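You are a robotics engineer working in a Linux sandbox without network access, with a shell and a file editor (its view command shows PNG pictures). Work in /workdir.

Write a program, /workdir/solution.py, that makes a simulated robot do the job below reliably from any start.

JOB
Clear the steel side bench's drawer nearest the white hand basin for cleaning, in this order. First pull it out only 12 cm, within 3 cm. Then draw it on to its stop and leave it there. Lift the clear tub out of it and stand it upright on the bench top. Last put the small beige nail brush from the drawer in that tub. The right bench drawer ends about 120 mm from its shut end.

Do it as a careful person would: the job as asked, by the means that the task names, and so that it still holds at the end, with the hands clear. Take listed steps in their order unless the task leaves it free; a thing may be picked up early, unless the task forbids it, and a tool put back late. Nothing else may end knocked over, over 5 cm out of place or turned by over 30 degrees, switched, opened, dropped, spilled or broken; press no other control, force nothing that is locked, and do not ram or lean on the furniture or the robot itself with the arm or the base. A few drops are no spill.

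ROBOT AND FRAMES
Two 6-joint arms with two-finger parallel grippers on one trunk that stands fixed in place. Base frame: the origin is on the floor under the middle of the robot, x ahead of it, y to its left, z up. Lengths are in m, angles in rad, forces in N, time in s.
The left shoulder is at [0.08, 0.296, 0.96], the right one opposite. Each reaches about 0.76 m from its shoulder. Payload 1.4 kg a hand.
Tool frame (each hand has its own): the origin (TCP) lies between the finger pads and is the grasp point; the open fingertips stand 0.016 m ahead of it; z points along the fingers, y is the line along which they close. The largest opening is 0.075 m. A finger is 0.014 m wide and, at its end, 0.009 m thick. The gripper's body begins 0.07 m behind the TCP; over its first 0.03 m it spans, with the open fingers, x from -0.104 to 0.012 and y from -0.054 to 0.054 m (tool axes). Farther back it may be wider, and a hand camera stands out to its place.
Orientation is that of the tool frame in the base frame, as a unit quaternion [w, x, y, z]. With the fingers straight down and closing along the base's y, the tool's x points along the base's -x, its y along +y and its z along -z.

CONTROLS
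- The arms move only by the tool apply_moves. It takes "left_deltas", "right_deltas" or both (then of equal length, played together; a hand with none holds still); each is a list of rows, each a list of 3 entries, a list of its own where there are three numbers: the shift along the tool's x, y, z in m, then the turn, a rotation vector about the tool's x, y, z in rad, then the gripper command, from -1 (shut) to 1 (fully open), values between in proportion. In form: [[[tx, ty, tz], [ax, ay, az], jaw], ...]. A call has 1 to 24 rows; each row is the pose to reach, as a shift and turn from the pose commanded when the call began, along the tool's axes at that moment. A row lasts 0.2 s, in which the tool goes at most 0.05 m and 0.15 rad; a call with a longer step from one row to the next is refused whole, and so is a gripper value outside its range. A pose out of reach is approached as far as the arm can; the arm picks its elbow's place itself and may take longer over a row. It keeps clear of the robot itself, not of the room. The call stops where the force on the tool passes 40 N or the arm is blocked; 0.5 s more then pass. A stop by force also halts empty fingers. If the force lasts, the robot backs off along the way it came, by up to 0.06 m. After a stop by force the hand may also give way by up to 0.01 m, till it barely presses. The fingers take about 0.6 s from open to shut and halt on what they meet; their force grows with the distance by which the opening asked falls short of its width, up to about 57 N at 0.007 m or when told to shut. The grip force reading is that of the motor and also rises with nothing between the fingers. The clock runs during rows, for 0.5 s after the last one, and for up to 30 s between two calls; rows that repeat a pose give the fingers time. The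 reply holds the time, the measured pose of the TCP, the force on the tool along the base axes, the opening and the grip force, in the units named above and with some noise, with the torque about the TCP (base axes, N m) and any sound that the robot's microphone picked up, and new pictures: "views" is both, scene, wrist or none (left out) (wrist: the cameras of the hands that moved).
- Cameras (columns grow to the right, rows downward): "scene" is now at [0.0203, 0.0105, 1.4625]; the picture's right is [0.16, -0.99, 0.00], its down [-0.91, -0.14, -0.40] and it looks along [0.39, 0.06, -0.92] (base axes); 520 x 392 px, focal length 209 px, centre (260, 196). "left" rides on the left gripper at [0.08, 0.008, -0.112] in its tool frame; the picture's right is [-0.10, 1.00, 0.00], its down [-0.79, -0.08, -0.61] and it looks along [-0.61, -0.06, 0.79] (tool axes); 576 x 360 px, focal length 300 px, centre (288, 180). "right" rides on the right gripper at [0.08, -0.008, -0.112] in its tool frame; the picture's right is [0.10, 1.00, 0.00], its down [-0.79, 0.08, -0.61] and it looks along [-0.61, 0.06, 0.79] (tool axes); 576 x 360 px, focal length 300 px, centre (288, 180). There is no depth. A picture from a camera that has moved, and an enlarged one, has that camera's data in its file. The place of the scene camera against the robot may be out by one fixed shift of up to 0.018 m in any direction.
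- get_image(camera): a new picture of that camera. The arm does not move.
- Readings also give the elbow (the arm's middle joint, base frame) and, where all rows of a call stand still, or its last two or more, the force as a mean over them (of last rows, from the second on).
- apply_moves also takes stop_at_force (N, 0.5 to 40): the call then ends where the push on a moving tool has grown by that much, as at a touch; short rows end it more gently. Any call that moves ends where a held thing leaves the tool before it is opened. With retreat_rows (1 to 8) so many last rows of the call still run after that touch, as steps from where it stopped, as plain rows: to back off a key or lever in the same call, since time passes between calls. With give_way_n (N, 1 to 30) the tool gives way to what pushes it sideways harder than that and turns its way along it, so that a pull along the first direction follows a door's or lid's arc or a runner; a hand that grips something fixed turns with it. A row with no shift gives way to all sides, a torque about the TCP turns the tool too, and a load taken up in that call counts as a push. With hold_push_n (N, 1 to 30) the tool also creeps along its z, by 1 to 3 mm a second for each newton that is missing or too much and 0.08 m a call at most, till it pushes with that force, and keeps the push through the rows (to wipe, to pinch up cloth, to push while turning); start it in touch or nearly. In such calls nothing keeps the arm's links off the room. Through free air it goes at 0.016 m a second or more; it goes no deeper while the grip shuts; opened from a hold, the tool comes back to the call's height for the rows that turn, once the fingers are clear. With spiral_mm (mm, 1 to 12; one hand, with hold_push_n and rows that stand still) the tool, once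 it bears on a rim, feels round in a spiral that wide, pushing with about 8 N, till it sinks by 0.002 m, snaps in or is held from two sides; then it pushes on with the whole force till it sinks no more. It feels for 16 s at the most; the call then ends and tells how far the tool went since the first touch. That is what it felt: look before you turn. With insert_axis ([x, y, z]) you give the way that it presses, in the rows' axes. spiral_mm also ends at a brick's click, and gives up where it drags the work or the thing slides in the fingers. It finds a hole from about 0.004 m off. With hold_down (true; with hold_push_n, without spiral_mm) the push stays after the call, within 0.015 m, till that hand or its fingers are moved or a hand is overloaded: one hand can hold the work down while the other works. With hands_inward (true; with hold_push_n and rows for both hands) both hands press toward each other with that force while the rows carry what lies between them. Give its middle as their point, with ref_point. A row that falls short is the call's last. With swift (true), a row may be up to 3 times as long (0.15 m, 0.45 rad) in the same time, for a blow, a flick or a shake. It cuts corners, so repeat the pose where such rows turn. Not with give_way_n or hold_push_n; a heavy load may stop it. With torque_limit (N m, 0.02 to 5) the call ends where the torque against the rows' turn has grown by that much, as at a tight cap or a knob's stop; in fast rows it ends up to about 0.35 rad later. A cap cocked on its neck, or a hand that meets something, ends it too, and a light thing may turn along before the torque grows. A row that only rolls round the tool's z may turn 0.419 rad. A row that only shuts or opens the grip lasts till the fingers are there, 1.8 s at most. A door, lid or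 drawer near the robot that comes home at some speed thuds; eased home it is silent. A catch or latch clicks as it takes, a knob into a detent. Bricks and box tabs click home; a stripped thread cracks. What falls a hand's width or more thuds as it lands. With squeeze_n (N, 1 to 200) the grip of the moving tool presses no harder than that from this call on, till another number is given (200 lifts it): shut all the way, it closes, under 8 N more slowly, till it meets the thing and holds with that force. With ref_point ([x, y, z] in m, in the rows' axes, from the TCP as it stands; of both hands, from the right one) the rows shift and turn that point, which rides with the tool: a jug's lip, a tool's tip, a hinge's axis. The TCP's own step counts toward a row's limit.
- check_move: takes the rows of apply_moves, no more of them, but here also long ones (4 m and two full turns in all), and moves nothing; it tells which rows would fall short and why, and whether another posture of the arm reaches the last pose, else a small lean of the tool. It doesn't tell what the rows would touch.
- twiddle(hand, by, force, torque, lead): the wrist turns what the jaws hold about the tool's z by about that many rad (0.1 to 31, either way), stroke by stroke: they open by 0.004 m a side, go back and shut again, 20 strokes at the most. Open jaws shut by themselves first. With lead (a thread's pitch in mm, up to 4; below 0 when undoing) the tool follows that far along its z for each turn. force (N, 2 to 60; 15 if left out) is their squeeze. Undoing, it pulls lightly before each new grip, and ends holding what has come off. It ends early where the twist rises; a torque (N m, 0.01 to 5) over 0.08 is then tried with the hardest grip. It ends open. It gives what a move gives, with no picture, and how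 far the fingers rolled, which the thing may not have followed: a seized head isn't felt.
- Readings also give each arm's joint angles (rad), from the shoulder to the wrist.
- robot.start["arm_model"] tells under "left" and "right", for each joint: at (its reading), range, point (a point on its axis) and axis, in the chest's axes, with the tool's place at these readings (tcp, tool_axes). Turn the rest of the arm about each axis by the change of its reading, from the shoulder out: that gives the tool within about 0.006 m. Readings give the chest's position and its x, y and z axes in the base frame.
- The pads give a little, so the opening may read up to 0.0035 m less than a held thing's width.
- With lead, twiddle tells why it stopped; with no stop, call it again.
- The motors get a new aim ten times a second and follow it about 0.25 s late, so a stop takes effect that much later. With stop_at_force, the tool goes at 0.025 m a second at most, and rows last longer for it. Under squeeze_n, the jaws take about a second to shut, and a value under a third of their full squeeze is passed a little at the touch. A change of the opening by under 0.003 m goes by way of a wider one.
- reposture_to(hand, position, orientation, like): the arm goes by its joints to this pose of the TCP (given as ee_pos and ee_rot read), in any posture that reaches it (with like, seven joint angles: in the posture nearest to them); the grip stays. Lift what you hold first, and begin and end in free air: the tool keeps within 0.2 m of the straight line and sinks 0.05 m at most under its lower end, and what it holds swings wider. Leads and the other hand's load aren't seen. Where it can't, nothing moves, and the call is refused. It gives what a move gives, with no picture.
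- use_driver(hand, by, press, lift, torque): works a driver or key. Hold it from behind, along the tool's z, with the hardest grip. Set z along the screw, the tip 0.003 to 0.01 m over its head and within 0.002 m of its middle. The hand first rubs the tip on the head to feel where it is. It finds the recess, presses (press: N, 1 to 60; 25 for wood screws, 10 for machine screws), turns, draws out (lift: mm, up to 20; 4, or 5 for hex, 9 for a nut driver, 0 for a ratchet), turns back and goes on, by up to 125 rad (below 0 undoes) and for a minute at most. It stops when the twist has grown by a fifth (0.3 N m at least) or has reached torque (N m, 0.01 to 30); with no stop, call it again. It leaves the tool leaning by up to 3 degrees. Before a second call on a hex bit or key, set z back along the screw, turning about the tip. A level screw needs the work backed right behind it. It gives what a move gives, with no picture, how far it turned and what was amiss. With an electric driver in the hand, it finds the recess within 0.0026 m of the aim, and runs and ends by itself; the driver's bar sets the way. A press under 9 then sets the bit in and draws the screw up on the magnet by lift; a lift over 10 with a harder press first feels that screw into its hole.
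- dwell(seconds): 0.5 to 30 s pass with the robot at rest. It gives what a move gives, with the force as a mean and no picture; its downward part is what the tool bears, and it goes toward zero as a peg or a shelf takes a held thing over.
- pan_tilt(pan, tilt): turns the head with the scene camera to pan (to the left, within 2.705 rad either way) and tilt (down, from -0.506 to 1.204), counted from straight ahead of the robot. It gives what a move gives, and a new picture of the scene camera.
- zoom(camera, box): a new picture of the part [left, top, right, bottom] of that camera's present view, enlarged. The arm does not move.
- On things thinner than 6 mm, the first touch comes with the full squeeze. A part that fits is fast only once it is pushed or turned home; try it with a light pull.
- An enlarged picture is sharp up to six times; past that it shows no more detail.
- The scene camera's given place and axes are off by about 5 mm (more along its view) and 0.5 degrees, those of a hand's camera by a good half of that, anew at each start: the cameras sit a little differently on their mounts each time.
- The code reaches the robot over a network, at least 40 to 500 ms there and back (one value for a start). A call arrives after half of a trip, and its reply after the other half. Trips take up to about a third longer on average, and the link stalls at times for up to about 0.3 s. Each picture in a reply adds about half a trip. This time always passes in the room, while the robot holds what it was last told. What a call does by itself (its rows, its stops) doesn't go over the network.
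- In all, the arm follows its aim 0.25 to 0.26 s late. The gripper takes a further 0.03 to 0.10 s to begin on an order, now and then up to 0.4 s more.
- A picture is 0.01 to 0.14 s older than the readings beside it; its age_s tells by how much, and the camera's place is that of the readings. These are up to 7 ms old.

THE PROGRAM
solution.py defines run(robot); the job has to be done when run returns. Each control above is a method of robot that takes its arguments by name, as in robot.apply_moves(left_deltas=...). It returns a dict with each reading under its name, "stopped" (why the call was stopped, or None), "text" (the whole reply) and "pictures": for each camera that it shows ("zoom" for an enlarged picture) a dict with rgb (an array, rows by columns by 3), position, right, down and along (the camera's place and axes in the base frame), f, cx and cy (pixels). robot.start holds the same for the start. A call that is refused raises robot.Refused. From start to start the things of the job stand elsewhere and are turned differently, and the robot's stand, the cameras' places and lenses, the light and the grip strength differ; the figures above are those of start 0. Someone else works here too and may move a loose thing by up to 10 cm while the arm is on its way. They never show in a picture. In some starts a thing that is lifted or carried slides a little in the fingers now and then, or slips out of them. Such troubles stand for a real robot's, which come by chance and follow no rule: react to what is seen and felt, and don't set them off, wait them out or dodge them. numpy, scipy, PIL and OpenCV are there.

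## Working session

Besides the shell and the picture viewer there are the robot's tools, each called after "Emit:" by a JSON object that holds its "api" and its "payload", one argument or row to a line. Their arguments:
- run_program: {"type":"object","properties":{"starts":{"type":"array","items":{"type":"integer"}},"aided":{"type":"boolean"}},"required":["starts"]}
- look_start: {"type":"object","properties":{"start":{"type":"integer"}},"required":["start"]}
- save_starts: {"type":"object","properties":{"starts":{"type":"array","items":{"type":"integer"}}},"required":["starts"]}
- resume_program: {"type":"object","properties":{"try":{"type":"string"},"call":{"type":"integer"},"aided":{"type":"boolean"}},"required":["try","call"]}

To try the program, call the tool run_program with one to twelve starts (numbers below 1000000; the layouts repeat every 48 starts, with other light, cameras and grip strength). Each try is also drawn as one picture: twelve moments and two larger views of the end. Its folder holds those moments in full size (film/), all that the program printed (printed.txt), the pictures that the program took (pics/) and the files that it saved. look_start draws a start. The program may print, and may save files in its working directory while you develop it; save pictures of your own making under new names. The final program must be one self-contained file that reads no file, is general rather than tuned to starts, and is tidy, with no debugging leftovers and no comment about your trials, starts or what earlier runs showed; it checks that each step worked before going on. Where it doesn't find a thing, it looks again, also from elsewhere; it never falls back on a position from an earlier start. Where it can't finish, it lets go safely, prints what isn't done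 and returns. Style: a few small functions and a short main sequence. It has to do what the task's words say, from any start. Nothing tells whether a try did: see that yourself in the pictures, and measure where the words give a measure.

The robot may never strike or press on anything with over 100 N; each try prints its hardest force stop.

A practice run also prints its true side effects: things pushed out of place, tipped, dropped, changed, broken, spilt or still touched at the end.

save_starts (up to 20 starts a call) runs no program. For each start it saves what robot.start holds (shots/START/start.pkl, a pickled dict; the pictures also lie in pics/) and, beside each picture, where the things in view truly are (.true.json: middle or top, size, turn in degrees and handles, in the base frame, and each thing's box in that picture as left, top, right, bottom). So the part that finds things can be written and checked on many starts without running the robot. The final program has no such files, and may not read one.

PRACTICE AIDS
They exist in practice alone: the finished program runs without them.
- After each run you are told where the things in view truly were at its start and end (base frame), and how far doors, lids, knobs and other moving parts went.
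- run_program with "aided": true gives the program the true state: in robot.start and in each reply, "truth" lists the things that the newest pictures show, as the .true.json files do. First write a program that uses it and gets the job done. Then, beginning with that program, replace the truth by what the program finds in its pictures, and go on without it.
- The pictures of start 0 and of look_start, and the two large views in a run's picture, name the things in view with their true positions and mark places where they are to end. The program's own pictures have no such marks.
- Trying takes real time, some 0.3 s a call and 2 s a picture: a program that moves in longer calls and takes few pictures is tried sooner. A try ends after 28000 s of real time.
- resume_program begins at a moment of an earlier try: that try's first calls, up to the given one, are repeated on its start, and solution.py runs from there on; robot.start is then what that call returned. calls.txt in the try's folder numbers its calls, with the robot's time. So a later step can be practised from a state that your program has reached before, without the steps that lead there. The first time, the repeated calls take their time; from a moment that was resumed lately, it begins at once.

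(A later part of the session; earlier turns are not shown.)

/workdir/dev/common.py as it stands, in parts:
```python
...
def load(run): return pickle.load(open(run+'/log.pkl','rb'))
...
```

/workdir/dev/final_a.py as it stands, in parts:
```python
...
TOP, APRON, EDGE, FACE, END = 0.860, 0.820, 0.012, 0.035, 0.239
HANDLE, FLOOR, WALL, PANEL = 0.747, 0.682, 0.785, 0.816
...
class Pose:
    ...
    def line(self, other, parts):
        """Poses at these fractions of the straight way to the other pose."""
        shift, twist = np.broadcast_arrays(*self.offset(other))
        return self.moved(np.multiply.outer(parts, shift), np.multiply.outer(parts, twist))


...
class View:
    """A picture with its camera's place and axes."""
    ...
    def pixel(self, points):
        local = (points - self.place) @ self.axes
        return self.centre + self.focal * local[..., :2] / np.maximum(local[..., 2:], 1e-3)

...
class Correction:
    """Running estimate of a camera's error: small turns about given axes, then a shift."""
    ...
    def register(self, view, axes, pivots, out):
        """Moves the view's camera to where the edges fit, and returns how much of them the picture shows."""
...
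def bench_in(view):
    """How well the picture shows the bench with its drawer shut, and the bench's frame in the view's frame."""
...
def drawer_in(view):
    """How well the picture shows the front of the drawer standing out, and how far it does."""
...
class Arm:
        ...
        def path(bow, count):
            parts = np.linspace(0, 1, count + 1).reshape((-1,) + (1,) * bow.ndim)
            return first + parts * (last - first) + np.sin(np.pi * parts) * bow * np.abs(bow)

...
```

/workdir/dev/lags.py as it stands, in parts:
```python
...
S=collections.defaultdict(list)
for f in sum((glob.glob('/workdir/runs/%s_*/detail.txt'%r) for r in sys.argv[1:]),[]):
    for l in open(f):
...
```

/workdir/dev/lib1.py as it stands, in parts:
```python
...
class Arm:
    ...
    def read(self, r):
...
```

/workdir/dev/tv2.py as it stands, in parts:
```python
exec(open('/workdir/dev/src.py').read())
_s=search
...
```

Emit:
{"api": "run_program", "payload": {
  "starts": [100,101,102,103,104,105,106,107,108,109,110,111],
  "aided": false
}}

```text
start 100: the program ran to its end; ended at 264 s after 101 calls; force stops 0; side effects: none; picture: runs/027_start100/film.png
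truly, at the start (base frame, m): right bench drawer middle [0.787, 0.142, 0.714], slid to 0.0 (shut 0.0, open 0.36); steel pan middle [0.496, 0.422, 0.91], turned -45.0 degrees; middle bench drawer middle [0.5, 0.429, 0.714], slid to 0.0 (shut 0.0, open 0.36)
truly, at the end (base frame, m): right bench drawer middle [0.533, -0.112, 0.714], slid to 0.3599 (shut 0.0, open 0.36); clear tub middle [0.644, 0.116, 0.91], turned -73.0 degrees; side bench top [0.544, 0.544, 0.86], turned -135.0 degrees; nail brush middle [0.639, 0.112, 0.881], turned -137.0 degrees; steel pan middle [0.496, 0.422, 0.91], turned -45.0 degrees; flour scoop middle [0.325, 0.591, 0.887], turned -43.0 degrees; tray of chicken breast middle [0.162, 0.752, 0.884], turned -47.0 degrees; middle bench drawer middle [0.5, 0.429, 0.714], slid to 0.0 (shut 0.0, open 0.36)
truly, parts that move: right bench drawer slides from 0 (shut) to 360 (open) mm: 0 at the start, 0 to 360 on the way, 359.9 at the end; middle bench drawer slides from 0 (shut) to 360 (open) mm: 0 at the start, 0 to 0 on the way, 0 at the end; double wall unit light button slides from 0 (shut) to 2 (open) mm: -0 at the start, -0 to -0 on the way, -0 at the end
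Done.

start 101: the program ran to its end; ended at 266 s after 100 calls; force stops 0; side effects: none; picture: runs/027_start101/film.png
truly, at the start (base frame, m): right bench drawer middle [0.822, 0.107, 0.714], slid to 0.0 (shut 0.0, open 0.36); steel pan middle [0.532, 0.386, 0.91], turned -45.0 degrees; middle bench drawer middle [0.535, 0.394, 0.714], slid to 0.0 (shut 0.0, open 0.36)
truly, at the end (base frame, m): right bench drawer middle [0.568, -0.147, 0.714], slid to 0.3597 (shut 0.0, open 0.36); clear tub middle [0.682, 0.092, 0.91], turned -36.0 degrees; side bench top [0.58, 0.509, 0.86], turned -135.0 degrees; nail brush middle [0.683, 0.088, 0.881], turned 13.0 degrees; flour scoop middle [0.36, 0.556, 0.887], turned -43.0 degrees; steel pan middle [0.532, 0.386, 0.91], turned -45.0 degrees; tray of chicken breast middle [0.198, 0.716, 0.884], turned -47.0 degrees; middle bench drawer middle [0.535, 0.394, 0.714], slid to 0.0 (shut 0.0, open 0.36); left bench drawer middle [0.248, 0.681, 0.714], slid to 0.0 (shut 0.0, open 0.36)
truly, parts that move: right bench drawer slides from 0 (shut) to 360 (open) mm: 0 at the start, 0 to 360 on the way, 359.7 at the end; middle bench drawer slides from 0 (shut) to 360 (open) mm: 0 at the start, 0 to 0 on the way, 0 at the end; left bench drawer slides from 0 (shut) to 360 (open) mm: 0 at the start, 0 to 0 on the way, 0 at the end; double wall unit light button slides from 0 (shut) to 2 (open) mm: -0 at the start, -0 to -0 on the way, -0 at the end
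Done.

start 102: the program ran to its end; ended at 281 s after 100 calls; force stops 0; side effects: none; picture: runs/027_start102/film.png
truly, at the start (base frame, m): right bench drawer middle [0.787, 0.142, 0.714], slid to 0.0 (shut 0.0, open 0.36); steel pan middle [0.496, 0.422, 0.91], turned -45.0 degrees; middle bench drawer middle [0.5, 0.429, 0.714], slid to 0.0 (shut 0.0, open 0.36)
truly, at the end (base frame, m): right bench drawer middle [0.533, -0.112, 0.714], slid to 0.3598 (shut 0.0, open 0.36); clear tub middle [0.6, 0.155, 0.91], turned -168.0 degrees; side bench top [0.544, 0.544, 0.86], turned -135.0 degrees; nail brush middle [0.613, 0.148, 0.881], turned -175.0 degrees; steel pan middle [0.496, 0.422, 0.91], turned -45.0 degrees; flour scoop middle [0.325, 0.591, 0.887], turned -43.0 degrees; middle bench drawer middle [0.5, 0.429, 0.714], slid to 0.0 (shut 0.0, open 0.36)
truly, parts that move: right bench drawer slides from 0 (shut) to 360 (open) mm: 0 at the start, 0 to 360 on the way, 359.8 at the end; middle bench drawer slides from 0 (shut) to 360 (open) mm: 0 at the start, 0 to 0 on the way, 0 at the end
Done.

start 103: the program ran to its end; ended at 319 s after 124 calls; force stops 0; side effects: none; picture: runs/027_start103/film.png
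truly, at the start (base frame, m): right bench drawer middle [0.787, 0.142, 0.714], slid to 0.0 (shut 0.0, open 0.36); steel pan middle [0.496, 0.422, 0.91], turned -45.0 degrees; middle bench drawer middle [0.5, 0.429, 0.714], slid to 0.0 (shut 0.0, open 0.36)
truly, at the end (base frame, m): right bench drawer middle [0.533, -0.112, 0.714], slid to 0.36 (shut 0.0, open 0.36); clear tub middle [0.655, 0.151, 0.91], turned 157.0 degrees; side bench top [0.544, 0.544, 0.86], turned -135.0 degrees; nail brush middle [0.655, 0.162, 0.881], turned 16.0 degrees; flour scoop middle [0.325, 0.591, 0.887], turned -43.0 degrees; steel pan middle [0.496, 0.422, 0.91], turned -45.0 degrees; tray of chicken breast middle [0.162, 0.752, 0.884], turned -47.0 degrees; middle bench drawer middle [0.5, 0.429, 0.714], slid to 0.0 (shut 0.0, open 0.36)
truly, parts that move: right bench drawer slides from 0 (shut) to 360 (open) mm: 0 at the start, 0 to 360 on the way, 360 at the end; middle bench drawer slides from 0 (shut) to 360 (open) mm: 0 at the start, 0 to 0 on the way, 0 at the end; double wall unit light button slides from 0 (shut) to 2 (open) mm: -0 at the start, -0 to -0 on the way, -0 at the end
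Done.

start 104: the program ran to its end; ended at 334 s after 125 calls; force stops 0; side effects: none; picture: runs/027_start104/film.png
truly, at the start (base frame, m): right bench drawer middle [0.822, 0.178, 0.714], slid to 0.0 (shut 0.0, open 0.36); steel pan middle [0.532, 0.457, 0.91], turned -45.0 degrees; middle bench drawer middle [0.535, 0.465, 0.714], slid to 0.0 (shut 0.0, open 0.36); flour scoop middle [0.36, 0.626, 0.887], turned -43.0 degrees
truly, at the end (base frame, m): right bench drawer middle [0.568, -0.077, 0.714], slid to 0.3599 (shut 0.0, open 0.36); clear tub middle [0.685, 0.184, 0.91], turned -113.0 degrees; side bench top [0.58, 0.58, 0.86], turned -135.0 degrees; nail brush middle [0.678, 0.2, 0.882], turned -152.0 degrees; steel pan middle [0.532, 0.457, 0.91], turned -45.0 degrees; flour scoop middle [0.36, 0.626, 0.887], turned -43.0 degrees; tray of chicken breast middle [0.198, 0.787, 0.884], turned -47.0 degrees; middle bench drawer middle [0.535, 0.465, 0.714], slid to 0.0 (shut 0.0, open 0.36)
truly, parts that move: right bench drawer slides from 0 (shut) to 360 (open) mm: 0 at the start, 0 to 360 on the way, 359.9 at the end; middle bench drawer slides from 0 (shut) to 360 (open) mm: 0 at the start, 0 to 0 on the way, 0 at the end
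Done.

start 105: the program ran to its end; ended at 320 s after 119 calls; force stops 0; side effects: none; picture: runs/027_start105/film.png
truly, at the start (base frame, m): right bench drawer middle [0.787, 0.142, 0.714], slid to 0.0 (shut 0.0, open 0.36); steel pan middle [0.496, 0.422, 0.91], turned -45.0 degrees; middle bench drawer middle [0.5, 0.429, 0.714], slid to 0.0 (shut 0.0, open 0.36)
truly, at the end (base frame, m): right bench drawer middle [0.533, -0.112, 0.714], slid to 0.36 (shut 0.0, open 0.36); clear tub middle [0.642, 0.142, 0.91], turned 158.0 degrees; side bench top [0.544, 0.544, 0.86], turned -135.0 degrees; nail brush middle [0.647, 0.132, 0.881], turned -158.0 degrees; steel pan middle [0.496, 0.422, 0.91], turned -45.0 degrees; flour scoop middle [0.325, 0.591, 0.887], turned -43.0 degrees; middle bench drawer middle [0.5, 0.429, 0.714], slid to 0.0 (shut 0.0, open 0.36)
truly, parts that move: right bench drawer slides from 0 (shut) to 360 (open) mm: 0 at the start, 0 to 360 on the way, 360 at the end; middle bench drawer slides from 0 (shut) to 360 (open) mm: 0 at the start, 0 to 0 on the way, 0 at the end
Done.

start 106: the program ran to its end; ended at 339 s after 125 calls; force stops 0; side effects: none; picture: runs/027_start106/film.png
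truly, at the start (base frame, m): right bench drawer middle [0.787, 0.213, 0.714], slid to 0.0 (shut 0.0, open 0.36); steel pan middle [0.496, 0.492, 0.91], turned -45.0 degrees; middle bench drawer middle [0.5, 0.5, 0.714], slid to 0.0 (shut 0.0, open 0.36)
truly, at the end (base frame, m): right bench drawer middle [0.533, -0.042, 0.714], slid to 0.36 (shut 0.0, open 0.36); clear tub middle [0.654, 0.213, 0.91], turned 163.0 degrees; side bench top [0.544, 0.615, 0.86], turned -135.0 degrees; nail brush middle [0.672, 0.238, 0.881], turned -174.0 degrees; steel pan middle [0.496, 0.492, 0.91], turned -45.0 degrees; flour scoop middle [0.325, 0.662, 0.887], turned -43.0 degrees; middle bench drawer middle [0.5, 0.5, 0.714], slid to 0.0 (shut 0.0, open 0.36)
truly, parts that move: right bench drawer slides from 0 (shut) to 360 (open) mm: 0 at the start, 0 to 360 on the way, 360 at the end; middle bench drawer slides from 0 (shut) to 360 (open) mm: 0 at the start, 0 to 0 on the way, 0 at the end
Done.

start 107: the program ran to its end; ended at 316 s after 124 calls; force stops 0; side effects: none; picture: runs/027_start107/film.png
truly, at the start (base frame, m): right bench drawer middle [0.787, 0.142, 0.714], slid to 0.0 (shut 0.0, open 0.36); steel pan middle [0.496, 0.422, 0.91], turned -45.0 degrees; middle bench drawer middle [0.5, 0.429, 0.714], slid to 0.0 (shut 0.0, open 0.36)
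truly, at the end (base frame, m): right bench drawer middle [0.533, -0.112, 0.714], slid to 0.3599 (shut 0.0, open 0.36); clear tub middle [0.693, 0.133, 0.91], turned 114.0 degrees; side bench top [0.544, 0.544, 0.86], turned -135.0 degrees; nail brush middle [0.686, 0.154, 0.881], turned -136.0 degrees; steel pan middle [0.496, 0.422, 0.91], turned -45.0 degrees; flour scoop middle [0.325, 0.591, 0.887], turned -43.0 degrees; middle bench drawer middle [0.5, 0.429, 0.714], slid to 0.0 (shut 0.0, open 0.36)
truly, parts that move: right bench drawer slides from 0 (shut) to 360 (open) mm: 0 at the start, 0 to 360 on the way, 359.9 at the end; middle bench drawer slides from 0 (shut) to 360 (open) mm: 0 at the start, 0 to 0 on the way, 0 at the end
Done.

start 108: the program ran to its end; ended at 287 s after 101 calls; force stops 0; side effects: none; picture: runs/027_start108/film.png
truly, at the start (base frame, m): right bench drawer middle [0.787, 0.142, 0.714], slid to 0.0 (shut 0.0, open 0.36); steel pan middle [0.496, 0.422, 0.91], turned -45.0 degrees; middle bench drawer middle [0.5, 0.429, 0.714], slid to 0.0 (shut 0.0, open 0.36)
truly, at the end (base frame, m): right bench drawer middle [0.533, -0.112, 0.714], slid to 0.36 (shut 0.0, open 0.36); clear tub middle [0.61, 0.141, 0.91], turned 26.0 degrees; side bench top [0.544, 0.544, 0.86], turned -135.0 degrees; nail brush middle [0.563, 0.152, 0.91], turned 105.0 degrees; steel pan middle [0.496, 0.422, 0.91], turned -45.0 degrees; flour scoop middle [0.325, 0.591, 0.887], turned -43.0 degrees; middle bench drawer middle [0.5, 0.429, 0.714], slid to 0.0 (shut 0.0, open 0.36); tea towel middle [0.669, 0.684, 0.863]
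truly, parts that move: right bench drawer slides from 0 (shut) to 360 (open) mm: 0 at the start, 0 to 360 on the way, 360 at the end; middle bench drawer slides from 0 (shut) to 360 (open) mm: 0 at the start, 0 to 0 on the way, 0 at the end
Done.

start 109: the program ran to its end; ended at 356 s after 143 calls; force stops 0; side effects: none; picture: runs/027_start109/film.png
truly, at the start (base frame, m): right bench drawer middle [0.822, 0.107, 0.714], slid to 0.0 (shut 0.0, open 0.36); steel pan middle [0.532, 0.386, 0.91], turned -45.0 degrees; middle bench drawer middle [0.535, 0.394, 0.714], slid to 0.0 (shut 0.0, open 0.36)
truly, at the end (base frame, m): right bench drawer middle [0.568, -0.148, 0.714], slid to 0.3599 (shut 0.0, open 0.36); clear tub middle [0.677, 0.107, 0.91], turned 149.0 degrees; side bench top [0.58, 0.509, 0.86], turned -135.0 degrees; nail brush middle [0.65, 0.109, 0.909], turned -140.0 degrees; flour scoop middle [0.36, 0.556, 0.887], turned -43.0 degrees; steel pan middle [0.532, 0.386, 0.91], turned -45.0 degrees; tray of chicken breast middle [0.198, 0.716, 0.884], turned -47.0 degrees; middle bench drawer middle [0.535, 0.394, 0.714], slid to 0.0 (shut 0.0, open 0.36); left bench drawer middle [0.248, 0.681, 0.714], slid to 0.0 (shut 0.0, open 0.36)
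truly, parts that move: right bench drawer slides from 0 (shut) to 360 (open) mm: 0 at the start, 0 to 360 on the way, 359.9 at the end; middle bench drawer slides from 0 (shut) to 360 (open) mm: 0 at the start, 0 to 0 on the way, 0 at the end; left bench drawer slides from 0 (shut) to 360 (open) mm: 0 at the start, 0 to 0 on the way, 0 at the end; double wall unit light button slides from 0 (shut) to 2 (open) mm: -0 at the start, -0 to -0 on the way, -0 at the end
Trouble while trying to stand the tub on the bench top: the right arm was stopped (stopped in row 9 (right hand): the held thing left the tool; the commanded pose is now the measured one)
Done.

start 110: the program ran to its end; ended at 236 s after 100 calls; force stops 0; side effects: none; picture: runs/027_start110/film.png
truly, at the start (base frame, m): right bench drawer middle [0.752, 0.178, 0.714], slid to 0.0 (shut 0.0, open 0.36); steel pan middle [0.461, 0.457, 0.91], turned -45.0 degrees; middle bench drawer middle [0.465, 0.465, 0.714], slid to 0.0 (shut 0.0, open 0.36)
truly, at the end (base frame, m): right bench drawer middle [0.497, -0.077, 0.714], slid to 0.36 (shut 0.0, open 0.36); clear tub middle [0.634, 0.173, 0.91], turned -47.0 degrees; side bench top [0.509, 0.58, 0.86], turned -135.0 degrees; nail brush middle [0.642, 0.16, 0.881], turned -154.0 degrees; steel pan middle [0.461, 0.457, 0.91], turned -45.0 degrees; flour scoop middle [0.289, 0.626, 0.887], turned -43.0 degrees; middle bench drawer middle [0.465, 0.465, 0.714], slid to 0.0 (shut 0.0, open 0.36)
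truly, parts that move: right bench drawer slides from 0 (shut) to 360 (open) mm: 0 at the start, 0 to 360 on the way, 360 at the end; middle bench drawer slides from 0 (shut) to 360 (open) mm: 0 at the start, 0 to 0 on the way, 0 at the end; double wall unit light button slides from 0 (shut) to 2 (open) mm: -0 at the start, -0 to -0 on the way, -0 at the end
Done.

start 111: the program ran to its end; ended at 262 s after 101 calls; force stops 0; side effects: none; picture: runs/027_start111/film.png
truly, at the start (base frame, m): right bench drawer middle [0.787, 0.142, 0.714], slid to 0.0 (shut 0.0, open 0.36); steel pan middle [0.496, 0.422, 0.91], turned -45.0 degrees; middle bench drawer middle [0.5, 0.429, 0.714], slid to 0.0 (shut 0.0, open 0.36)
truly, at the end (base frame, m): right bench drawer middle [0.533, -0.112, 0.714], slid to 0.3599 (shut 0.0, open 0.36); clear tub middle [0.647, 0.142, 0.91], turned 56.0 degrees; side bench top [0.544, 0.544, 0.86], turned -135.0 degrees; nail brush middle [0.631, 0.119, 0.909], turned 178.0 degrees; flour scoop middle [0.325, 0.591, 0.887], turned -43.0 degrees; steel pan middle [0.496, 0.422, 0.91], turned -45.0 degrees; tray of chicken breast middle [0.162, 0.752, 0.884], turned -47.0 degrees; middle bench drawer middle [0.5, 0.429, 0.714], slid to 0.0 (shut 0.0, open 0.36)
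truly, parts that move: right bench drawer slides from 0 (shut) to 360 (open) mm: 0 at the start, 0 to 360 on the way, 359.9 at the end; middle bench drawer slides from 0 (shut) to 360 (open) mm: 0 at the start, 0 to 0 on the way, 0 at the end
Done.
```

View /workdir/runs/027_start109/film.png

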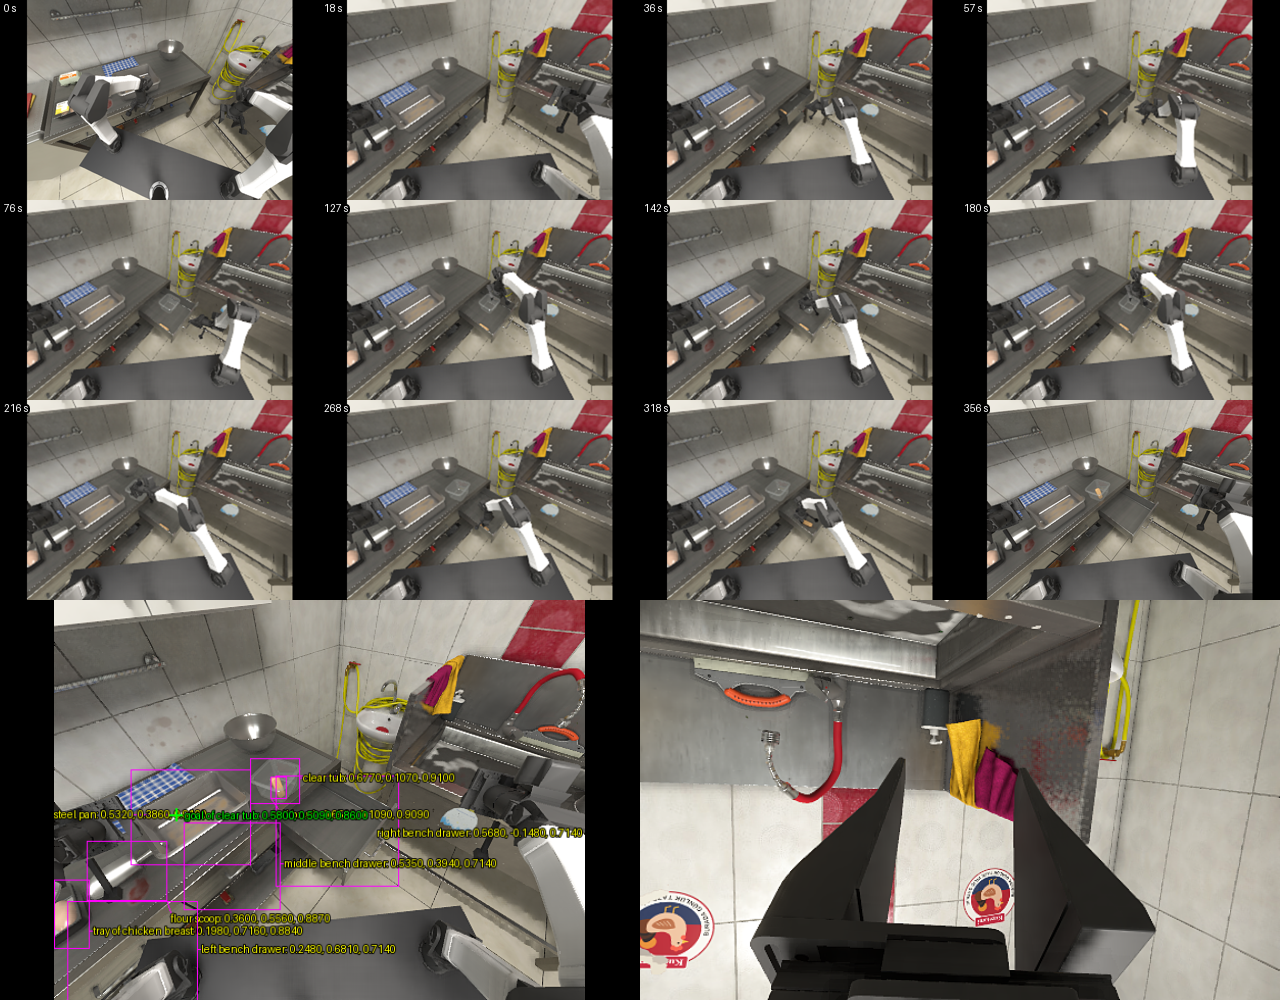

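```bash
cd /workdir; ls runs/027_start109 runs/027_start109/pics runs/027_start109/film | head -90; head -30 runs/027_start109/calls.txt | cut -c1-250
```

```text
runs/027_start109:
calls.txt
film
film.png
pics
printed.txt
solution.py

runs/027_start109/film:
00_0s.png
01_18s.png
02_36s.png
03_57s.png
04_76s.png
05_127s.png
06_142s.png
07_180s.png
08_216s.png
09_268s.png
10_318s.png
11_356s.png

runs/027_start109/pics:
000_left.json
000_left.png
000_right.json
000_right.png
000_scene.json
000_scene.png
001_scene.json
001_scene.png
002_zoom.json
002_zoom.png
012_right.json
012_right.png
014_right.json
014_right.png
030_zoom.json
030_zoom.png
031_zoom.json
031_zoom.png
034_right.json
034_right.png
036_right.json
036_right.png
054_zoom.json
054_zoom.png
055_zoom.json
055_zoom.png
056_zoom.json
056_zoom.png
057_zoom.json
057_zoom.png
058_zoom.json
058_zoom.png
060_zoom.json
060_zoom.png
063_right.json
063_right.png
065_right.json
065_right.png
066_zoom.json
066_zoom.png
085_zoom.json
085_zoom.png
086_zoom.json
086_zoom.png
087_zoom.json
087_zoom.png
088_zoom.json
088_zoom.png
089_zoom.json
089_zoom.png
092_right.json
092_right.png
094_right.json
094_right.png
095_zoom.json
095_zoom.png
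114_zoom.json
114_zoom.png
115_zoom.json
115_zoom.png
117_zoom.json
117_zoom.png
118_zoom.json
118_zoom.png
119_zoom.json
119_zoom.png
120_zoom.json
1 3.1 s pan_tilt
2 3.3 s zoom
3 10.7 s apply_moves
4 12.5 s apply_moves
5 13.4 s reposture_to
6 17.7 s apply_moves
7 18.5 s reposture_to
8 24.5 s apply_moves
9 24.6 s get_image
10 27.3 s apply_moves
11 27.4 s get_image
12 28.7 s apply_moves
13 30.5 s apply_moves
14 32.8 s apply_moves
15 36.4 s apply_moves
16 37.5 s apply_moves
17 38.5 s apply_moves
18 40.4 s apply_moves
19 42.0 s apply_moves
20 48.6 s apply_moves
21 49.6 s apply_moves
22 50.5 s reposture_to
23 50.6 s zoom
24 51.1 s zoom
25 56.8 s apply_moves
26 56.9 s get_image
27 59.4 s apply_moves
28 59.5 s get_image
29 60.8 s apply_moves
30 62.7 s apply_moves
```

```bash
cd /workdir; cat > dev/first.py <<'E'
import sys, glob, json, numpy as np, cv2
from PIL import Image
sys.path.insert(0, '/workdir/dev')
exec(open('/workdir/dev/final_a.py').read())
def pic(p):
    d = json.load(open(p[:-4] + '.json')); d = d.get('camera', d)
    d['rgb'] = np.array(Image.open(p).convert('RGB')); return d
tiles = []
for run_ in sorted(glob.glob('/workdir/runs/%s_*' % sys.argv[1])):
    zs = sorted(glob.glob(run_ + '/pics/*_zoom.png'))
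    p0, p1 = pic(zs[0]), pic(zs[1])
    shown, bench = bench_in(View(p0))
    c = Correction([0.6] * 3, 0.012, 0.03)
    v = View(p0, bench); c.register(v, np.eye(3), np.tile(v.place, (3, 1)), 0.0)
    v = View(p1, bench); c.register(v, np.eye(3), np.tile(v.place, (3, 1)), 0.0)
    s, out = drawer_in(v)
    print(run_[-8:], 'first pull %.0f mm (support %.0f)' % (1000 * out, s))
    im = v.rgb.copy()
    for o, col in ((0.09, (0, 128, 255)), (0.12, (0, 255, 0)), (0.15, (255, 0, 0))):
        for u in (-0.2, 0.2):
            a, b = v.pixel(np.array([(u, FACE - o, PANEL), (u * 1.15, FACE - o, PANEL)]))
            cv2.line(im, a.round().astype(int).tolist(), b.round().astype(int).tolist(), col, 1)
    x, y = v.pixel(np.array([0, -0.08, 0.8])).astype(int)
    im = cv2.copyMakeBorder(im, 150, 150, 150, 150, cv2.BORDER_CONSTANT)[y:y + 300, x:x + 300]
    cv2.putText(im, run_[-3:], (5, 20), 0, 0.6, (255, 255, 0), 2); tiles.append(im)
while len(tiles) % 4: tiles.append(0 * tiles[0])
Image.fromarray(np.vstack([np.hstack(tiles[i:i + 4]) for i in range(0, len(tiles), 4)])).save('/workdir/view/first.png')
E
head -c 600 runs/027_start109/pics/030_zoom.json; echo; python3 dev/first.py 027
```

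```text
{"position": [0.0456, -0.0089, 1.4872], "right": [-0.0968, -0.9953, 0.0], "down": [-0.7508, 0.0731, -0.6564], "along": [0.6534, -0.0636, -0.7544], "f": 660.1, "cx": 207.6, "cy": 135.2, "age_s": 0.033}
start100 first pull 122 mm (support 48)
start101 first pull 120 mm (support 44)
start102 first pull 120 mm (support 40)
start103 first pull 120 mm (support 36)
start104 first pull 118 mm (support 45)
start105 first pull 120 mm (support 40)
start106 first pull 120 mm (support 48)
start107 first pull 122 mm (support 43)
start108 first pull 120 mm (support 42)
start109 first pull 120 mm (support 48)
start110 first pull 120 mm (support 46)
start111 first pull 124 mm (support 41)
```

View /workdir/view/first.png

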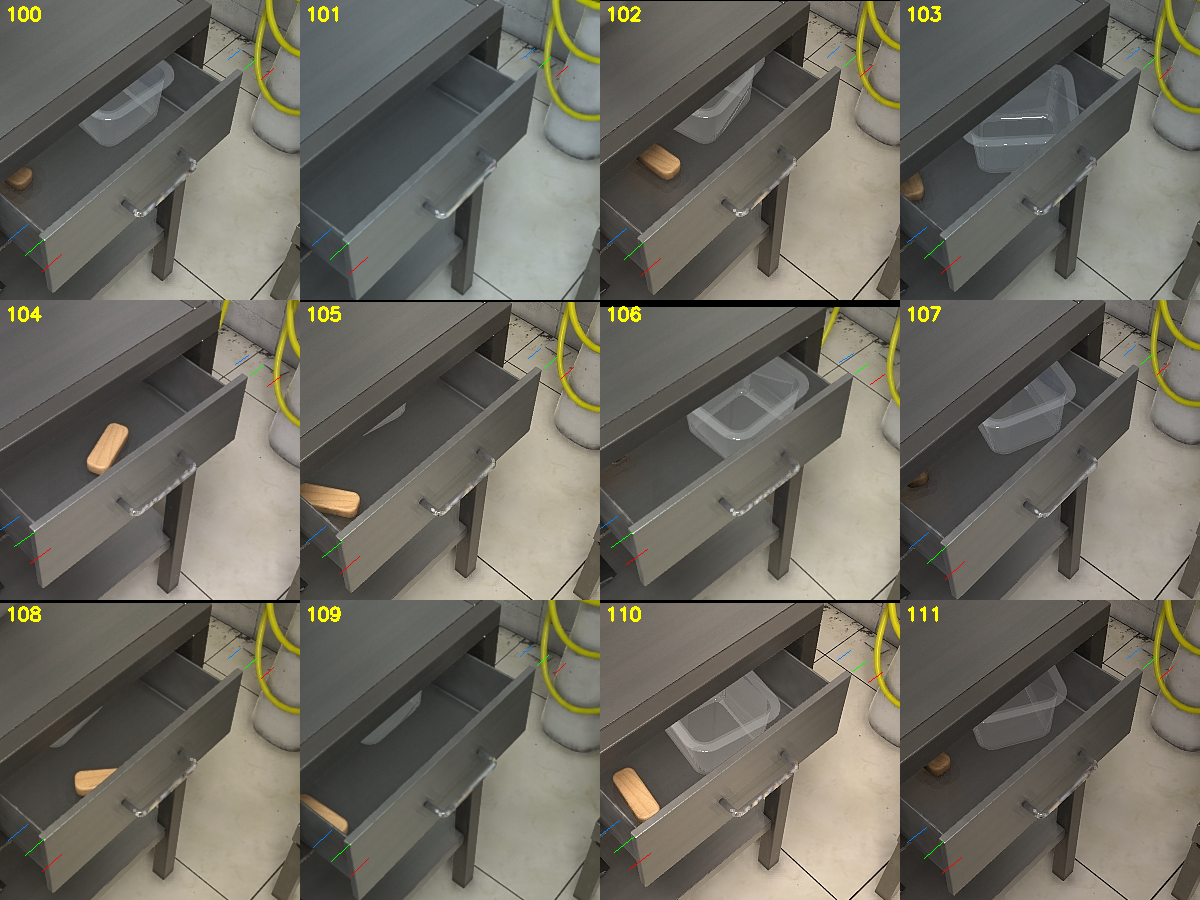

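```bash
cd /workdir; cat > dev/ends.py <<'E'
import sys, glob, json, numpy as np, cv2
from PIL import Image
exec(open('/workdir/dev/final_a.py').read())
def pic(p):
    d = json.load(open(p[:-4] + '.json')); d['rgb'] = np.array(Image.open(p).convert('RGB')); return d
tiles = []
for run_ in sorted(glob.glob('/workdir/runs/%s_*' % sys.argv[1])):
    zs = sorted(glob.glob(run_ + '/pics/*_zoom.png'))
    shown, bench = bench_in(View(pic(zs[0])))
    v = View(pic(zs[-2]), bench)
    x, y = v.pixel(np.array([-0.07, 0.1, 0.9])).astype(int)
    im = cv2.copyMakeBorder(v.rgb, 150, 150, 150, 150, cv2.BORDER_CONSTANT)[y + 50:y + 250, x + 50:x + 250]
    im = cv2.resize(im, (320, 320), interpolation=cv2.INTER_CUBIC)
    cv2.putText(im, run_[-3:], (5, 20), 0, 0.6, (255, 255, 0), 2); tiles.append(im)
while len(tiles) % 4: tiles.append(0 * tiles[0])
Image.fromarray(np.vstack([np.hstack(tiles[i:i + 4]) for i in range(0, len(tiles), 4)])).save('/workdir/view/ends.png')
E
python3 dev/ends.py 027
```

```text
(no output)
```

View /workdir/view/ends.png

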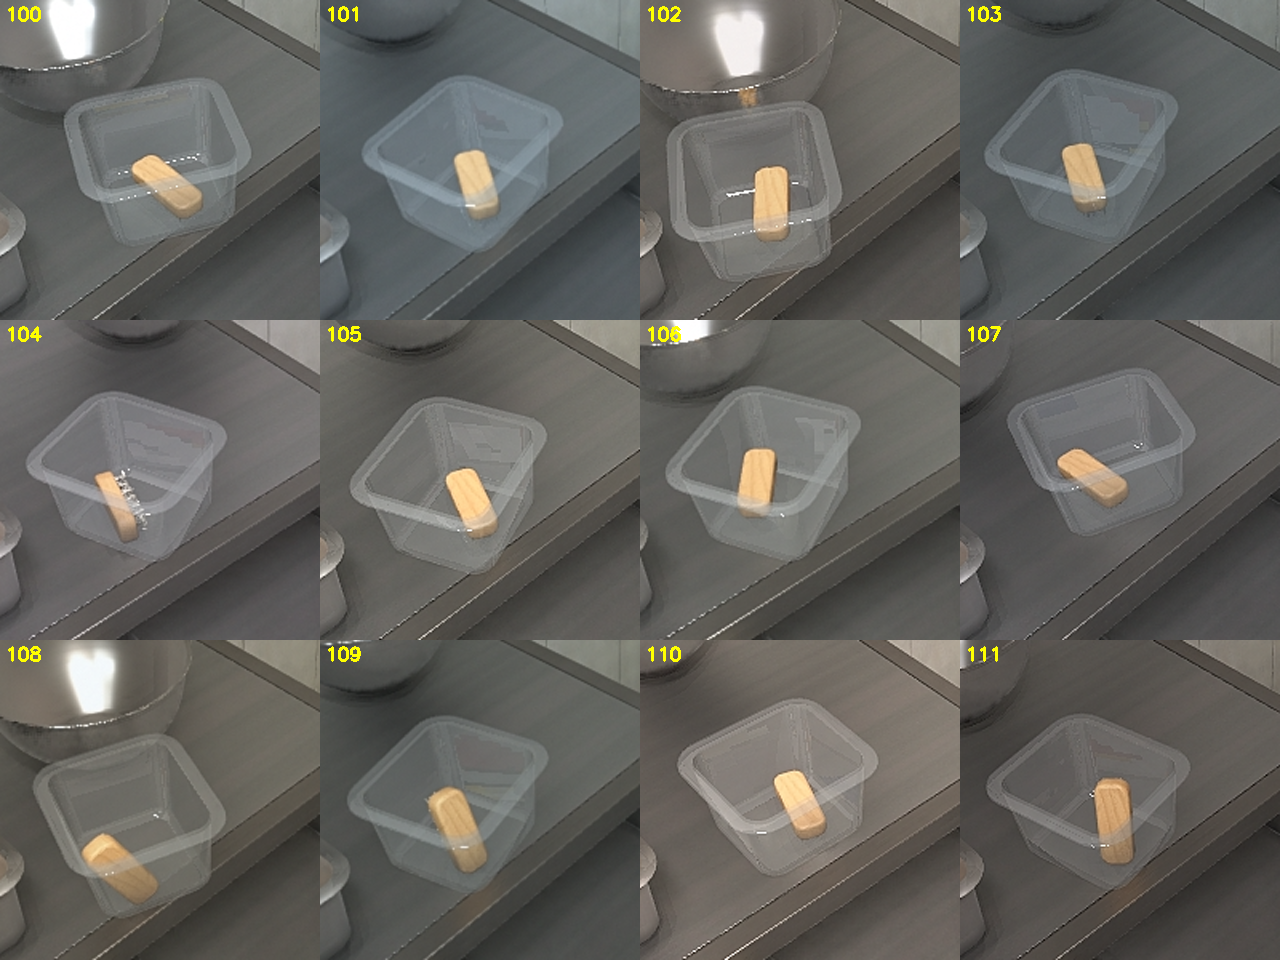

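Emit:
{"api": "run_program", "payload": {
  "starts": [112,113,114,115,116,117,118,119,120,121,122,123],
  "aided": false
}}

```text
start 112: the program ran to its end; ended at 386 s after 127 calls; force stops 0; side effects: none; picture: runs/028_start112/film.png
truly, at the start (base frame, m): right bench drawer middle [0.822, 0.178, 0.714], slid to 0.0 (shut 0.0, open 0.36); steel pan middle [0.532, 0.457, 0.91], turned -45.0 degrees; middle bench drawer middle [0.535, 0.465, 0.714], slid to 0.0 (shut 0.0, open 0.36)
truly, at the end (base frame, m): right bench drawer middle [0.568, -0.077, 0.714], slid to 0.3599 (shut 0.0, open 0.36); clear tub middle [0.638, 0.186, 0.91], turned 115.0 degrees; side bench top [0.58, 0.58, 0.86], turned -135.0 degrees; nail brush middle [0.634, 0.162, 0.881], turned -122.0 degrees; steel pan middle [0.532, 0.457, 0.91], turned -45.0 degrees; flour scoop middle [0.36, 0.626, 0.887], turned -43.0 degrees; tray of chicken breast middle [0.198, 0.787, 0.884], turned -47.0 degrees; middle bench drawer middle [0.535, 0.465, 0.714], slid to 0.0 (shut 0.0, open 0.36)
truly, parts that move: right bench drawer slides from 0 (shut) to 360 (open) mm: 0 at the start, 0 to 360 on the way, 359.9 at the end; middle bench drawer slides from 0 (shut) to 360 (open) mm: 0 at the start, 0 to 0 on the way, 0 at the end
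Done.

start 113: the program ran to its end; ended at 231 s after 99 calls; force stops 0; side effects: none; picture: runs/028_start113/film.png
truly, at the start (base frame, m): right bench drawer middle [0.787, 0.142, 0.714], slid to 0.0 (shut 0.0, open 0.36); steel pan middle [0.496, 0.422, 0.91], turned -45.0 degrees; middle bench drawer middle [0.5, 0.429, 0.714], slid to 0.0 (shut 0.0, open 0.36)
truly, at the end (base frame, m): right bench drawer middle [0.533, -0.112, 0.714], slid to 0.36 (shut 0.0, open 0.36); clear tub middle [0.646, 0.137, 0.91], turned 148.0 degrees; side bench top [0.544, 0.544, 0.86], turned -135.0 degrees; nail brush middle [0.639, 0.13, 0.881], turned 165.0 degrees; steel pan middle [0.496, 0.422, 0.91], turned -45.0 degrees; flour scoop middle [0.325, 0.591, 0.887], turned -43.0 degrees; middle bench drawer middle [0.5, 0.429, 0.714], slid to 0.0 (shut 0.0, open 0.36); tray of chicken breast middle [0.162, 0.752, 0.884], turned -47.0 degrees
truly, parts that move: right bench drawer slides from 0 (shut) to 360 (open) mm: 0 at the start, 0 to 360 on the way, 360 at the end; middle bench drawer slides from 0 (shut) to 360 (open) mm: 0 at the start, 0 to 0 on the way, 0 at the end; double wall unit light button slides from 0 (shut) to 2 (open) mm: -0 at the start, -0 to -0 on the way, -0 at the end
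Done.

start 114: the program ran to its end; ended at 293 s after 119 calls; force stops 0; side effects: none; picture: runs/028_start114/film.png
truly, at the start (base frame, m): right bench drawer middle [0.787, 0.142, 0.714], slid to 0.0 (shut 0.0, open 0.36); steel pan middle [0.496, 0.422, 0.91], turned -45.0 degrees; middle bench drawer middle [0.5, 0.429, 0.714], slid to 0.0 (shut 0.0, open 0.36)
truly, at the end (base frame, m): right bench drawer middle [0.533, -0.112, 0.714], slid to 0.36 (shut 0.0, open 0.36); clear tub middle [0.651, 0.138, 0.91], turned 19.0 degrees; side bench top [0.544, 0.544, 0.86], turned -135.0 degrees; nail brush middle [0.648, 0.159, 0.882], turned 36.0 degrees; steel pan middle [0.496, 0.422, 0.91], turned -45.0 degrees; flour scoop middle [0.325, 0.591, 0.887], turned -43.0 degrees; middle bench drawer middle [0.5, 0.429, 0.714], slid to 0.0 (shut 0.0, open 0.36)
truly, parts that move: right bench drawer slides from 0 (shut) to 360 (open) mm: 0 at the start, 0 to 360 on the way, 360 at the end; middle bench drawer slides from 0 (shut) to 360 (open) mm: 0 at the start, 0 to 0 on the way, 0 at the end; double wall unit light button slides from 0 (shut) to 2 (open) mm: -0 at the start, -0 to -0 on the way, -0 at the end
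Done.

start 115: the program ran to its end; ended at 282 s after 100 calls; force stops 0; side effects: none; picture: runs/028_start115/film.png
truly, at the start (base frame, m): right bench drawer middle [0.858, 0.072, 0.714], slid to 0.0 (shut 0.0, open 0.36); steel pan middle [0.567, 0.351, 0.91], turned -45.0 degrees; flour scoop middle [0.395, 0.52, 0.887], turned -43.0 degrees; middle bench drawer middle [0.571, 0.359, 0.714], slid to 0.0 (shut 0.0, open 0.36); left bench drawer middle [0.284, 0.646, 0.714], slid to 0.0 (shut 0.0, open 0.36); tray of chicken breast middle [0.233, 0.681, 0.884], turned -47.0 degrees
truly, at the end (base frame, m): right bench drawer middle [0.603, -0.183, 0.714], slid to 0.36 (shut 0.0, open 0.36); clear tub middle [0.713, 0.058, 0.91], turned -170.0 degrees; side bench top [0.615, 0.474, 0.86], turned -135.0 degrees; nail brush middle [0.694, 0.055, 0.882], turned -97.0 degrees; flour scoop middle [0.395, 0.52, 0.887], turned -43.0 degrees; steel pan middle [0.567, 0.351, 0.91], turned -45.0 degrees; tray of chicken breast middle [0.233, 0.681, 0.884], turned -47.0 degrees; left bench drawer middle [0.284, 0.646, 0.714], slid to 0.0 (shut 0.0, open 0.36); middle bench drawer middle [0.571, 0.359, 0.714], slid to 0.0 (shut 0.0, open 0.36)
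truly, parts that move: right bench drawer slides from 0 (shut) to 360 (open) mm: 0 at the start, 0 to 360 on the way, 360 at the end; middle bench drawer slides from 0 (shut) to 360 (open) mm: 0 at the start, 0 to 0 on the way, 0 at the end; left bench drawer slides from 0 (shut) to 360 (open) mm: 0 at the start, 0 to 0 on the way, 0 at the end
Done.

start 116: the program ran to its end; ended at 266 s after 103 calls; force stops 0; side effects: none; picture: runs/028_start116/film.png
truly, at the start (base frame, m): right bench drawer middle [0.858, 0.142, 0.714], slid to 0.0 (shut 0.0, open 0.36); steel pan middle [0.567, 0.422, 0.91], turned -45.0 degrees; middle bench drawer middle [0.571, 0.429, 0.714], slid to 0.0 (shut 0.0, open 0.36)
truly, at the end (base frame, m): right bench drawer middle [0.603, -0.112, 0.714], slid to 0.36 (shut 0.0, open 0.36); clear tub middle [0.7, 0.155, 0.91], turned 144.0 degrees; side bench top [0.615, 0.544, 0.86], turned -135.0 degrees; nail brush middle [0.715, 0.167, 0.881], turned -54.0 degrees; flour scoop middle [0.395, 0.591, 0.887], turned -43.0 degrees; steel pan middle [0.567, 0.422, 0.91], turned -45.0 degrees; tray of chicken breast middle [0.233, 0.752, 0.884], turned -47.0 degrees; middle bench drawer middle [0.571, 0.429, 0.714], slid to 0.0 (shut 0.0, open 0.36)
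truly, parts that move: right bench drawer slides from 0 (shut) to 360 (open) mm: 0 at the start, 0 to 360 on the way, 360 at the end; middle bench drawer slides from 0 (shut) to 360 (open) mm: 0 at the start, 0 to 0 on the way, 0 at the end
Done.

start 117: the program ran to its end; ended at 300 s after 104 calls; force stops 0; side effects: none; picture: runs/028_start117/film.png
truly, at the start (base frame, m): right bench drawer middle [0.858, 0.072, 0.714], slid to 0.0 (shut 0.0, open 0.36); steel pan middle [0.567, 0.351, 0.91], turned -45.0 degrees; flour scoop middle [0.395, 0.52, 0.887], turned -43.0 degrees; middle bench drawer middle [0.571, 0.359, 0.714], slid to 0.0 (shut 0.0, open 0.36); left bench drawer middle [0.284, 0.646, 0.714], slid to 0.0 (shut 0.0, open 0.36); tray of chicken breast middle [0.233, 0.681, 0.884], turned -47.0 degrees
truly, at the end (base frame, m): right bench drawer middle [0.603, -0.183, 0.714], slid to 0.3599 (shut 0.0, open 0.36); clear tub middle [0.712, 0.063, 0.91], turned -133.0 degrees; side bench top [0.615, 0.474, 0.86], turned -135.0 degrees; nail brush middle [0.696, 0.056, 0.909], turned 44.0 degrees; flour scoop middle [0.395, 0.52, 0.887], turned -43.0 degrees; steel pan middle [0.567, 0.351, 0.91], turned -45.0 degrees; tray of chicken breast middle [0.233, 0.681, 0.884], turned -47.0 degrees; left bench drawer middle [0.284, 0.646, 0.714], slid to 0.0 (shut 0.0, open 0.36); middle bench drawer middle [0.571, 0.359, 0.714], slid to 0.0 (shut 0.0, open 0.36)
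truly, parts that move: right bench drawer slides from 0 (shut) to 360 (open) mm: 0 at the start, 0 to 360 on the way, 359.9 at the end; middle bench drawer slides from 0 (shut) to 360 (open) mm: 0 at the start, 0 to 0 on the way, 0 at the end; left bench drawer slides from 0 (shut) to 360 (open) mm: 0 at the start, 0 to 0 on the way, 0 at the end; double wall unit light button slides from 0 (shut) to 2 (open) mm: -0 at the start, -0 to -0 on the way, -0 at the end
Trouble while trying to stand the tub on the bench top: the right arm was stopped (stopped in row 2 (right hand): the arm was blocked; the commanded pose is now the measured one)
Done.

start 118: the program ran to its end; ended at 396 s after 142 calls; force stops 0; side effects: none; picture: runs/028_start118/film.png
truly, at the start (base frame, m): right bench drawer middle [0.787, 0.213, 0.714], slid to 0.0 (shut 0.0, open 0.36); steel pan middle [0.496, 0.492, 0.91], turned -45.0 degrees; middle bench drawer middle [0.5, 0.5, 0.714], slid to 0.0 (shut 0.0, open 0.36)
truly, at the end (base frame, m): right bench drawer middle [0.533, -0.042, 0.714], slid to 0.3599 (shut 0.0, open 0.36); clear tub middle [0.663, 0.214, 0.91], turned 116.0 degrees; side bench top [0.544, 0.615, 0.86], turned -135.0 degrees; nail brush middle [0.673, 0.198, 0.881], turned 174.0 degrees; steel pan middle [0.496, 0.492, 0.91], turned -45.0 degrees; flour scoop middle [0.325, 0.662, 0.887], turned -43.0 degrees; middle bench drawer middle [0.5, 0.5, 0.714], slid to 0.0 (shut 0.0, open 0.36)
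truly, parts that move: right bench drawer slides from 0 (shut) to 360 (open) mm: 0 at the start, 0 to 360 on the way, 359.9 at the end; middle bench drawer slides from 0 (shut) to 360 (open) mm: 0 at the start, 0 to 0 on the way, 0 at the end
Trouble while trying to stand the tub on the bench top: the tub was moved
Done.

start 119: the program ran to its end; ended at 328 s after 123 calls; force stops 0; side effects: none; picture: runs/028_start119/film.png
truly, at the start (base frame, m): right bench drawer middle [0.752, 0.178, 0.714], slid to 0.0 (shut 0.0, open 0.36); steel pan middle [0.461, 0.457, 0.91], turned -45.0 degrees; middle bench drawer middle [0.465, 0.465, 0.714], slid to 0.0 (shut 0.0, open 0.36)
truly, at the end (base frame, m): right bench drawer middle [0.497, -0.077, 0.714], slid to 0.3598 (shut 0.0, open 0.36); clear tub middle [0.631, 0.173, 0.91], turned 76.0 degrees; side bench top [0.509, 0.58, 0.86], turned -135.0 degrees; nail brush middle [0.649, 0.197, 0.881], turned 20.0 degrees; steel pan middle [0.461, 0.457, 0.91], turned -45.0 degrees; flour scoop middle [0.289, 0.626, 0.887], turned -43.0 degrees; middle bench drawer middle [0.465, 0.465, 0.714], slid to 0.0 (shut 0.0, open 0.36)
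truly, parts that move: right bench drawer slides from 0 (shut) to 360 (open) mm: 0 at the start, 0 to 360 on the way, 359.8 at the end; middle bench drawer slides from 0 (shut) to 360 (open) mm: 0 at the start, 0 to 0 on the way, 0 at the end
Done.

start 120: the program ran to its end; ended at 305 s after 107 calls; force stops 0; side effects: none; picture: runs/028_start120/film.png
truly, at the start (base frame, m): right bench drawer middle [0.787, 0.142, 0.714], slid to 0.0 (shut 0.0, open 0.36); steel pan middle [0.496, 0.422, 0.91], turned -45.0 degrees; middle bench drawer middle [0.5, 0.429, 0.714], slid to 0.0 (shut 0.0, open 0.36)
truly, at the end (base frame, m): right bench drawer middle [0.533, -0.112, 0.714], slid to 0.36 (shut 0.0, open 0.36); clear tub middle [0.655, 0.145, 0.91], turned -118.0 degrees; side bench top [0.544, 0.544, 0.86], turned -135.0 degrees; nail brush middle [0.635, 0.119, 0.882], turned 157.0 degrees; steel pan middle [0.496, 0.422, 0.91], turned -45.0 degrees; flour scoop middle [0.325, 0.591, 0.887], turned -43.0 degrees; middle bench drawer middle [0.5, 0.429, 0.714], slid to 0.0 (shut 0.0, open 0.36)
truly, parts that move: right bench drawer slides from 0 (shut) to 360 (open) mm: 0 at the start, 0 to 360 on the way, 360 at the end; middle bench drawer slides from 0 (shut) to 360 (open) mm: 0 at the start, 0 to 0 on the way, 0 at the end; double wall unit light button slides from 0 (shut) to 2 (open) mm: -0 at the start, -0 to -0 on the way, -0 at the end
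Done.

start 121: the program ran to its end; ended at 310 s after 127 calls; force stops 0; side effects: none; picture: runs/028_start121/film.png
truly, at the start (base frame, m): right bench drawer middle [0.787, 0.213, 0.714], slid to 0.0 (shut 0.0, open 0.36); steel pan middle [0.496, 0.492, 0.91], turned -45.0 degrees; middle bench drawer middle [0.5, 0.5, 0.714], slid to 0.0 (shut 0.0, open 0.36)
truly, at the end (base frame, m): right bench drawer middle [0.533, -0.042, 0.714], slid to 0.36 (shut 0.0, open 0.36); clear tub middle [0.646, 0.223, 0.91], turned -24.0 degrees; side bench top [0.544, 0.615, 0.86], turned -135.0 degrees; nail brush middle [0.651, 0.229, 0.881], turned -165.0 degrees; steel pan middle [0.496, 0.492, 0.91], turned -45.0 degrees; flour scoop middle [0.325, 0.662, 0.887], turned -43.0 degrees; middle bench drawer middle [0.5, 0.5, 0.714], slid to 0.0 (shut 0.0, open 0.36)
truly, parts that move: right bench drawer slides from 0 (shut) to 360 (open) mm: 0 at the start, 0 to 360 on the way, 360 at the end; middle bench drawer slides from 0 (shut) to 360 (open) mm: 0 at the start, 0 to 0 on the way, 0 at the end
Done.

start 122: the program ran to its end; ended at 274 s after 102 calls; force stops 0; side effects: none; picture: runs/028_start122/film.png
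truly, at the start (base frame, m): right bench drawer middle [0.787, 0.284, 0.714], slid to 0.0 (shut 0.0, open 0.36); steel pan middle [0.496, 0.563, 0.91], turned -45.0 degrees; middle bench drawer middle [0.5, 0.571, 0.714], slid to 0.0 (shut 0.0, open 0.36); flour scoop middle [0.325, 0.732, 0.887], turned -43.0 degrees
truly, at the end (base frame, m): right bench drawer middle [0.533, 0.029, 0.714], slid to 0.3599 (shut 0.0, open 0.36); clear tub middle [0.643, 0.281, 0.91], turned 63.0 degrees; nail brush middle [0.654, 0.303, 0.881], turned 7.0 degrees; steel pan middle [0.496, 0.563, 0.91], turned -45.0 degrees; flour scoop middle [0.325, 0.732, 0.887], turned -43.0 degrees; middle bench drawer middle [0.5, 0.571, 0.714], slid to 0.0 (shut 0.0, open 0.36)
truly, parts that move: right bench drawer slides from 0 (shut) to 360 (open) mm: 0 at the start, 0 to 360 on the way, 359.9 at the end; middle bench drawer slides from 0 (shut) to 360 (open) mm: 0 at the start, 0 to 0 on the way, 0 at the end
Done.

start 123: the program ran to its end; ended at 241 s after 98 calls; force stops 0; side effects: none; picture: runs/028_start123/film.png
truly, at the start (base frame, m): right bench drawer middle [0.752, 0.178, 0.714], slid to 0.0 (shut 0.0, open 0.36); steel pan middle [0.461, 0.457, 0.91], turned -45.0 degrees; middle bench drawer middle [0.465, 0.465, 0.714], slid to 0.0 (shut 0.0, open 0.36)
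truly, at the end (base frame, m): right bench drawer middle [0.497, -0.077, 0.714], slid to 0.36 (shut 0.0, open 0.36); clear tub middle [0.615, 0.178, 0.91], turned -21.0 degrees; side bench top [0.509, 0.58, 0.86], turned -135.0 degrees; nail brush middle [0.621, 0.181, 0.881], turned 174.0 degrees; steel pan middle [0.461, 0.457, 0.91], turned -45.0 degrees; flour scoop middle [0.289, 0.626, 0.887], turned -43.0 degrees; middle bench drawer middle [0.465, 0.465, 0.714], slid to 0.0 (shut 0.0, open 0.36); tray of chicken breast middle [0.127, 0.787, 0.884], turned -47.0 degrees
truly, parts that move: right bench drawer slides from 0 (shut) to 360 (open) mm: 0 at the start, 0 to 360 on the way, 360 at the end; middle bench drawer slides from 0 (shut) to 360 (open) mm: 0 at the start, 0 to 0 on the way, 0 at the end
Done.
```

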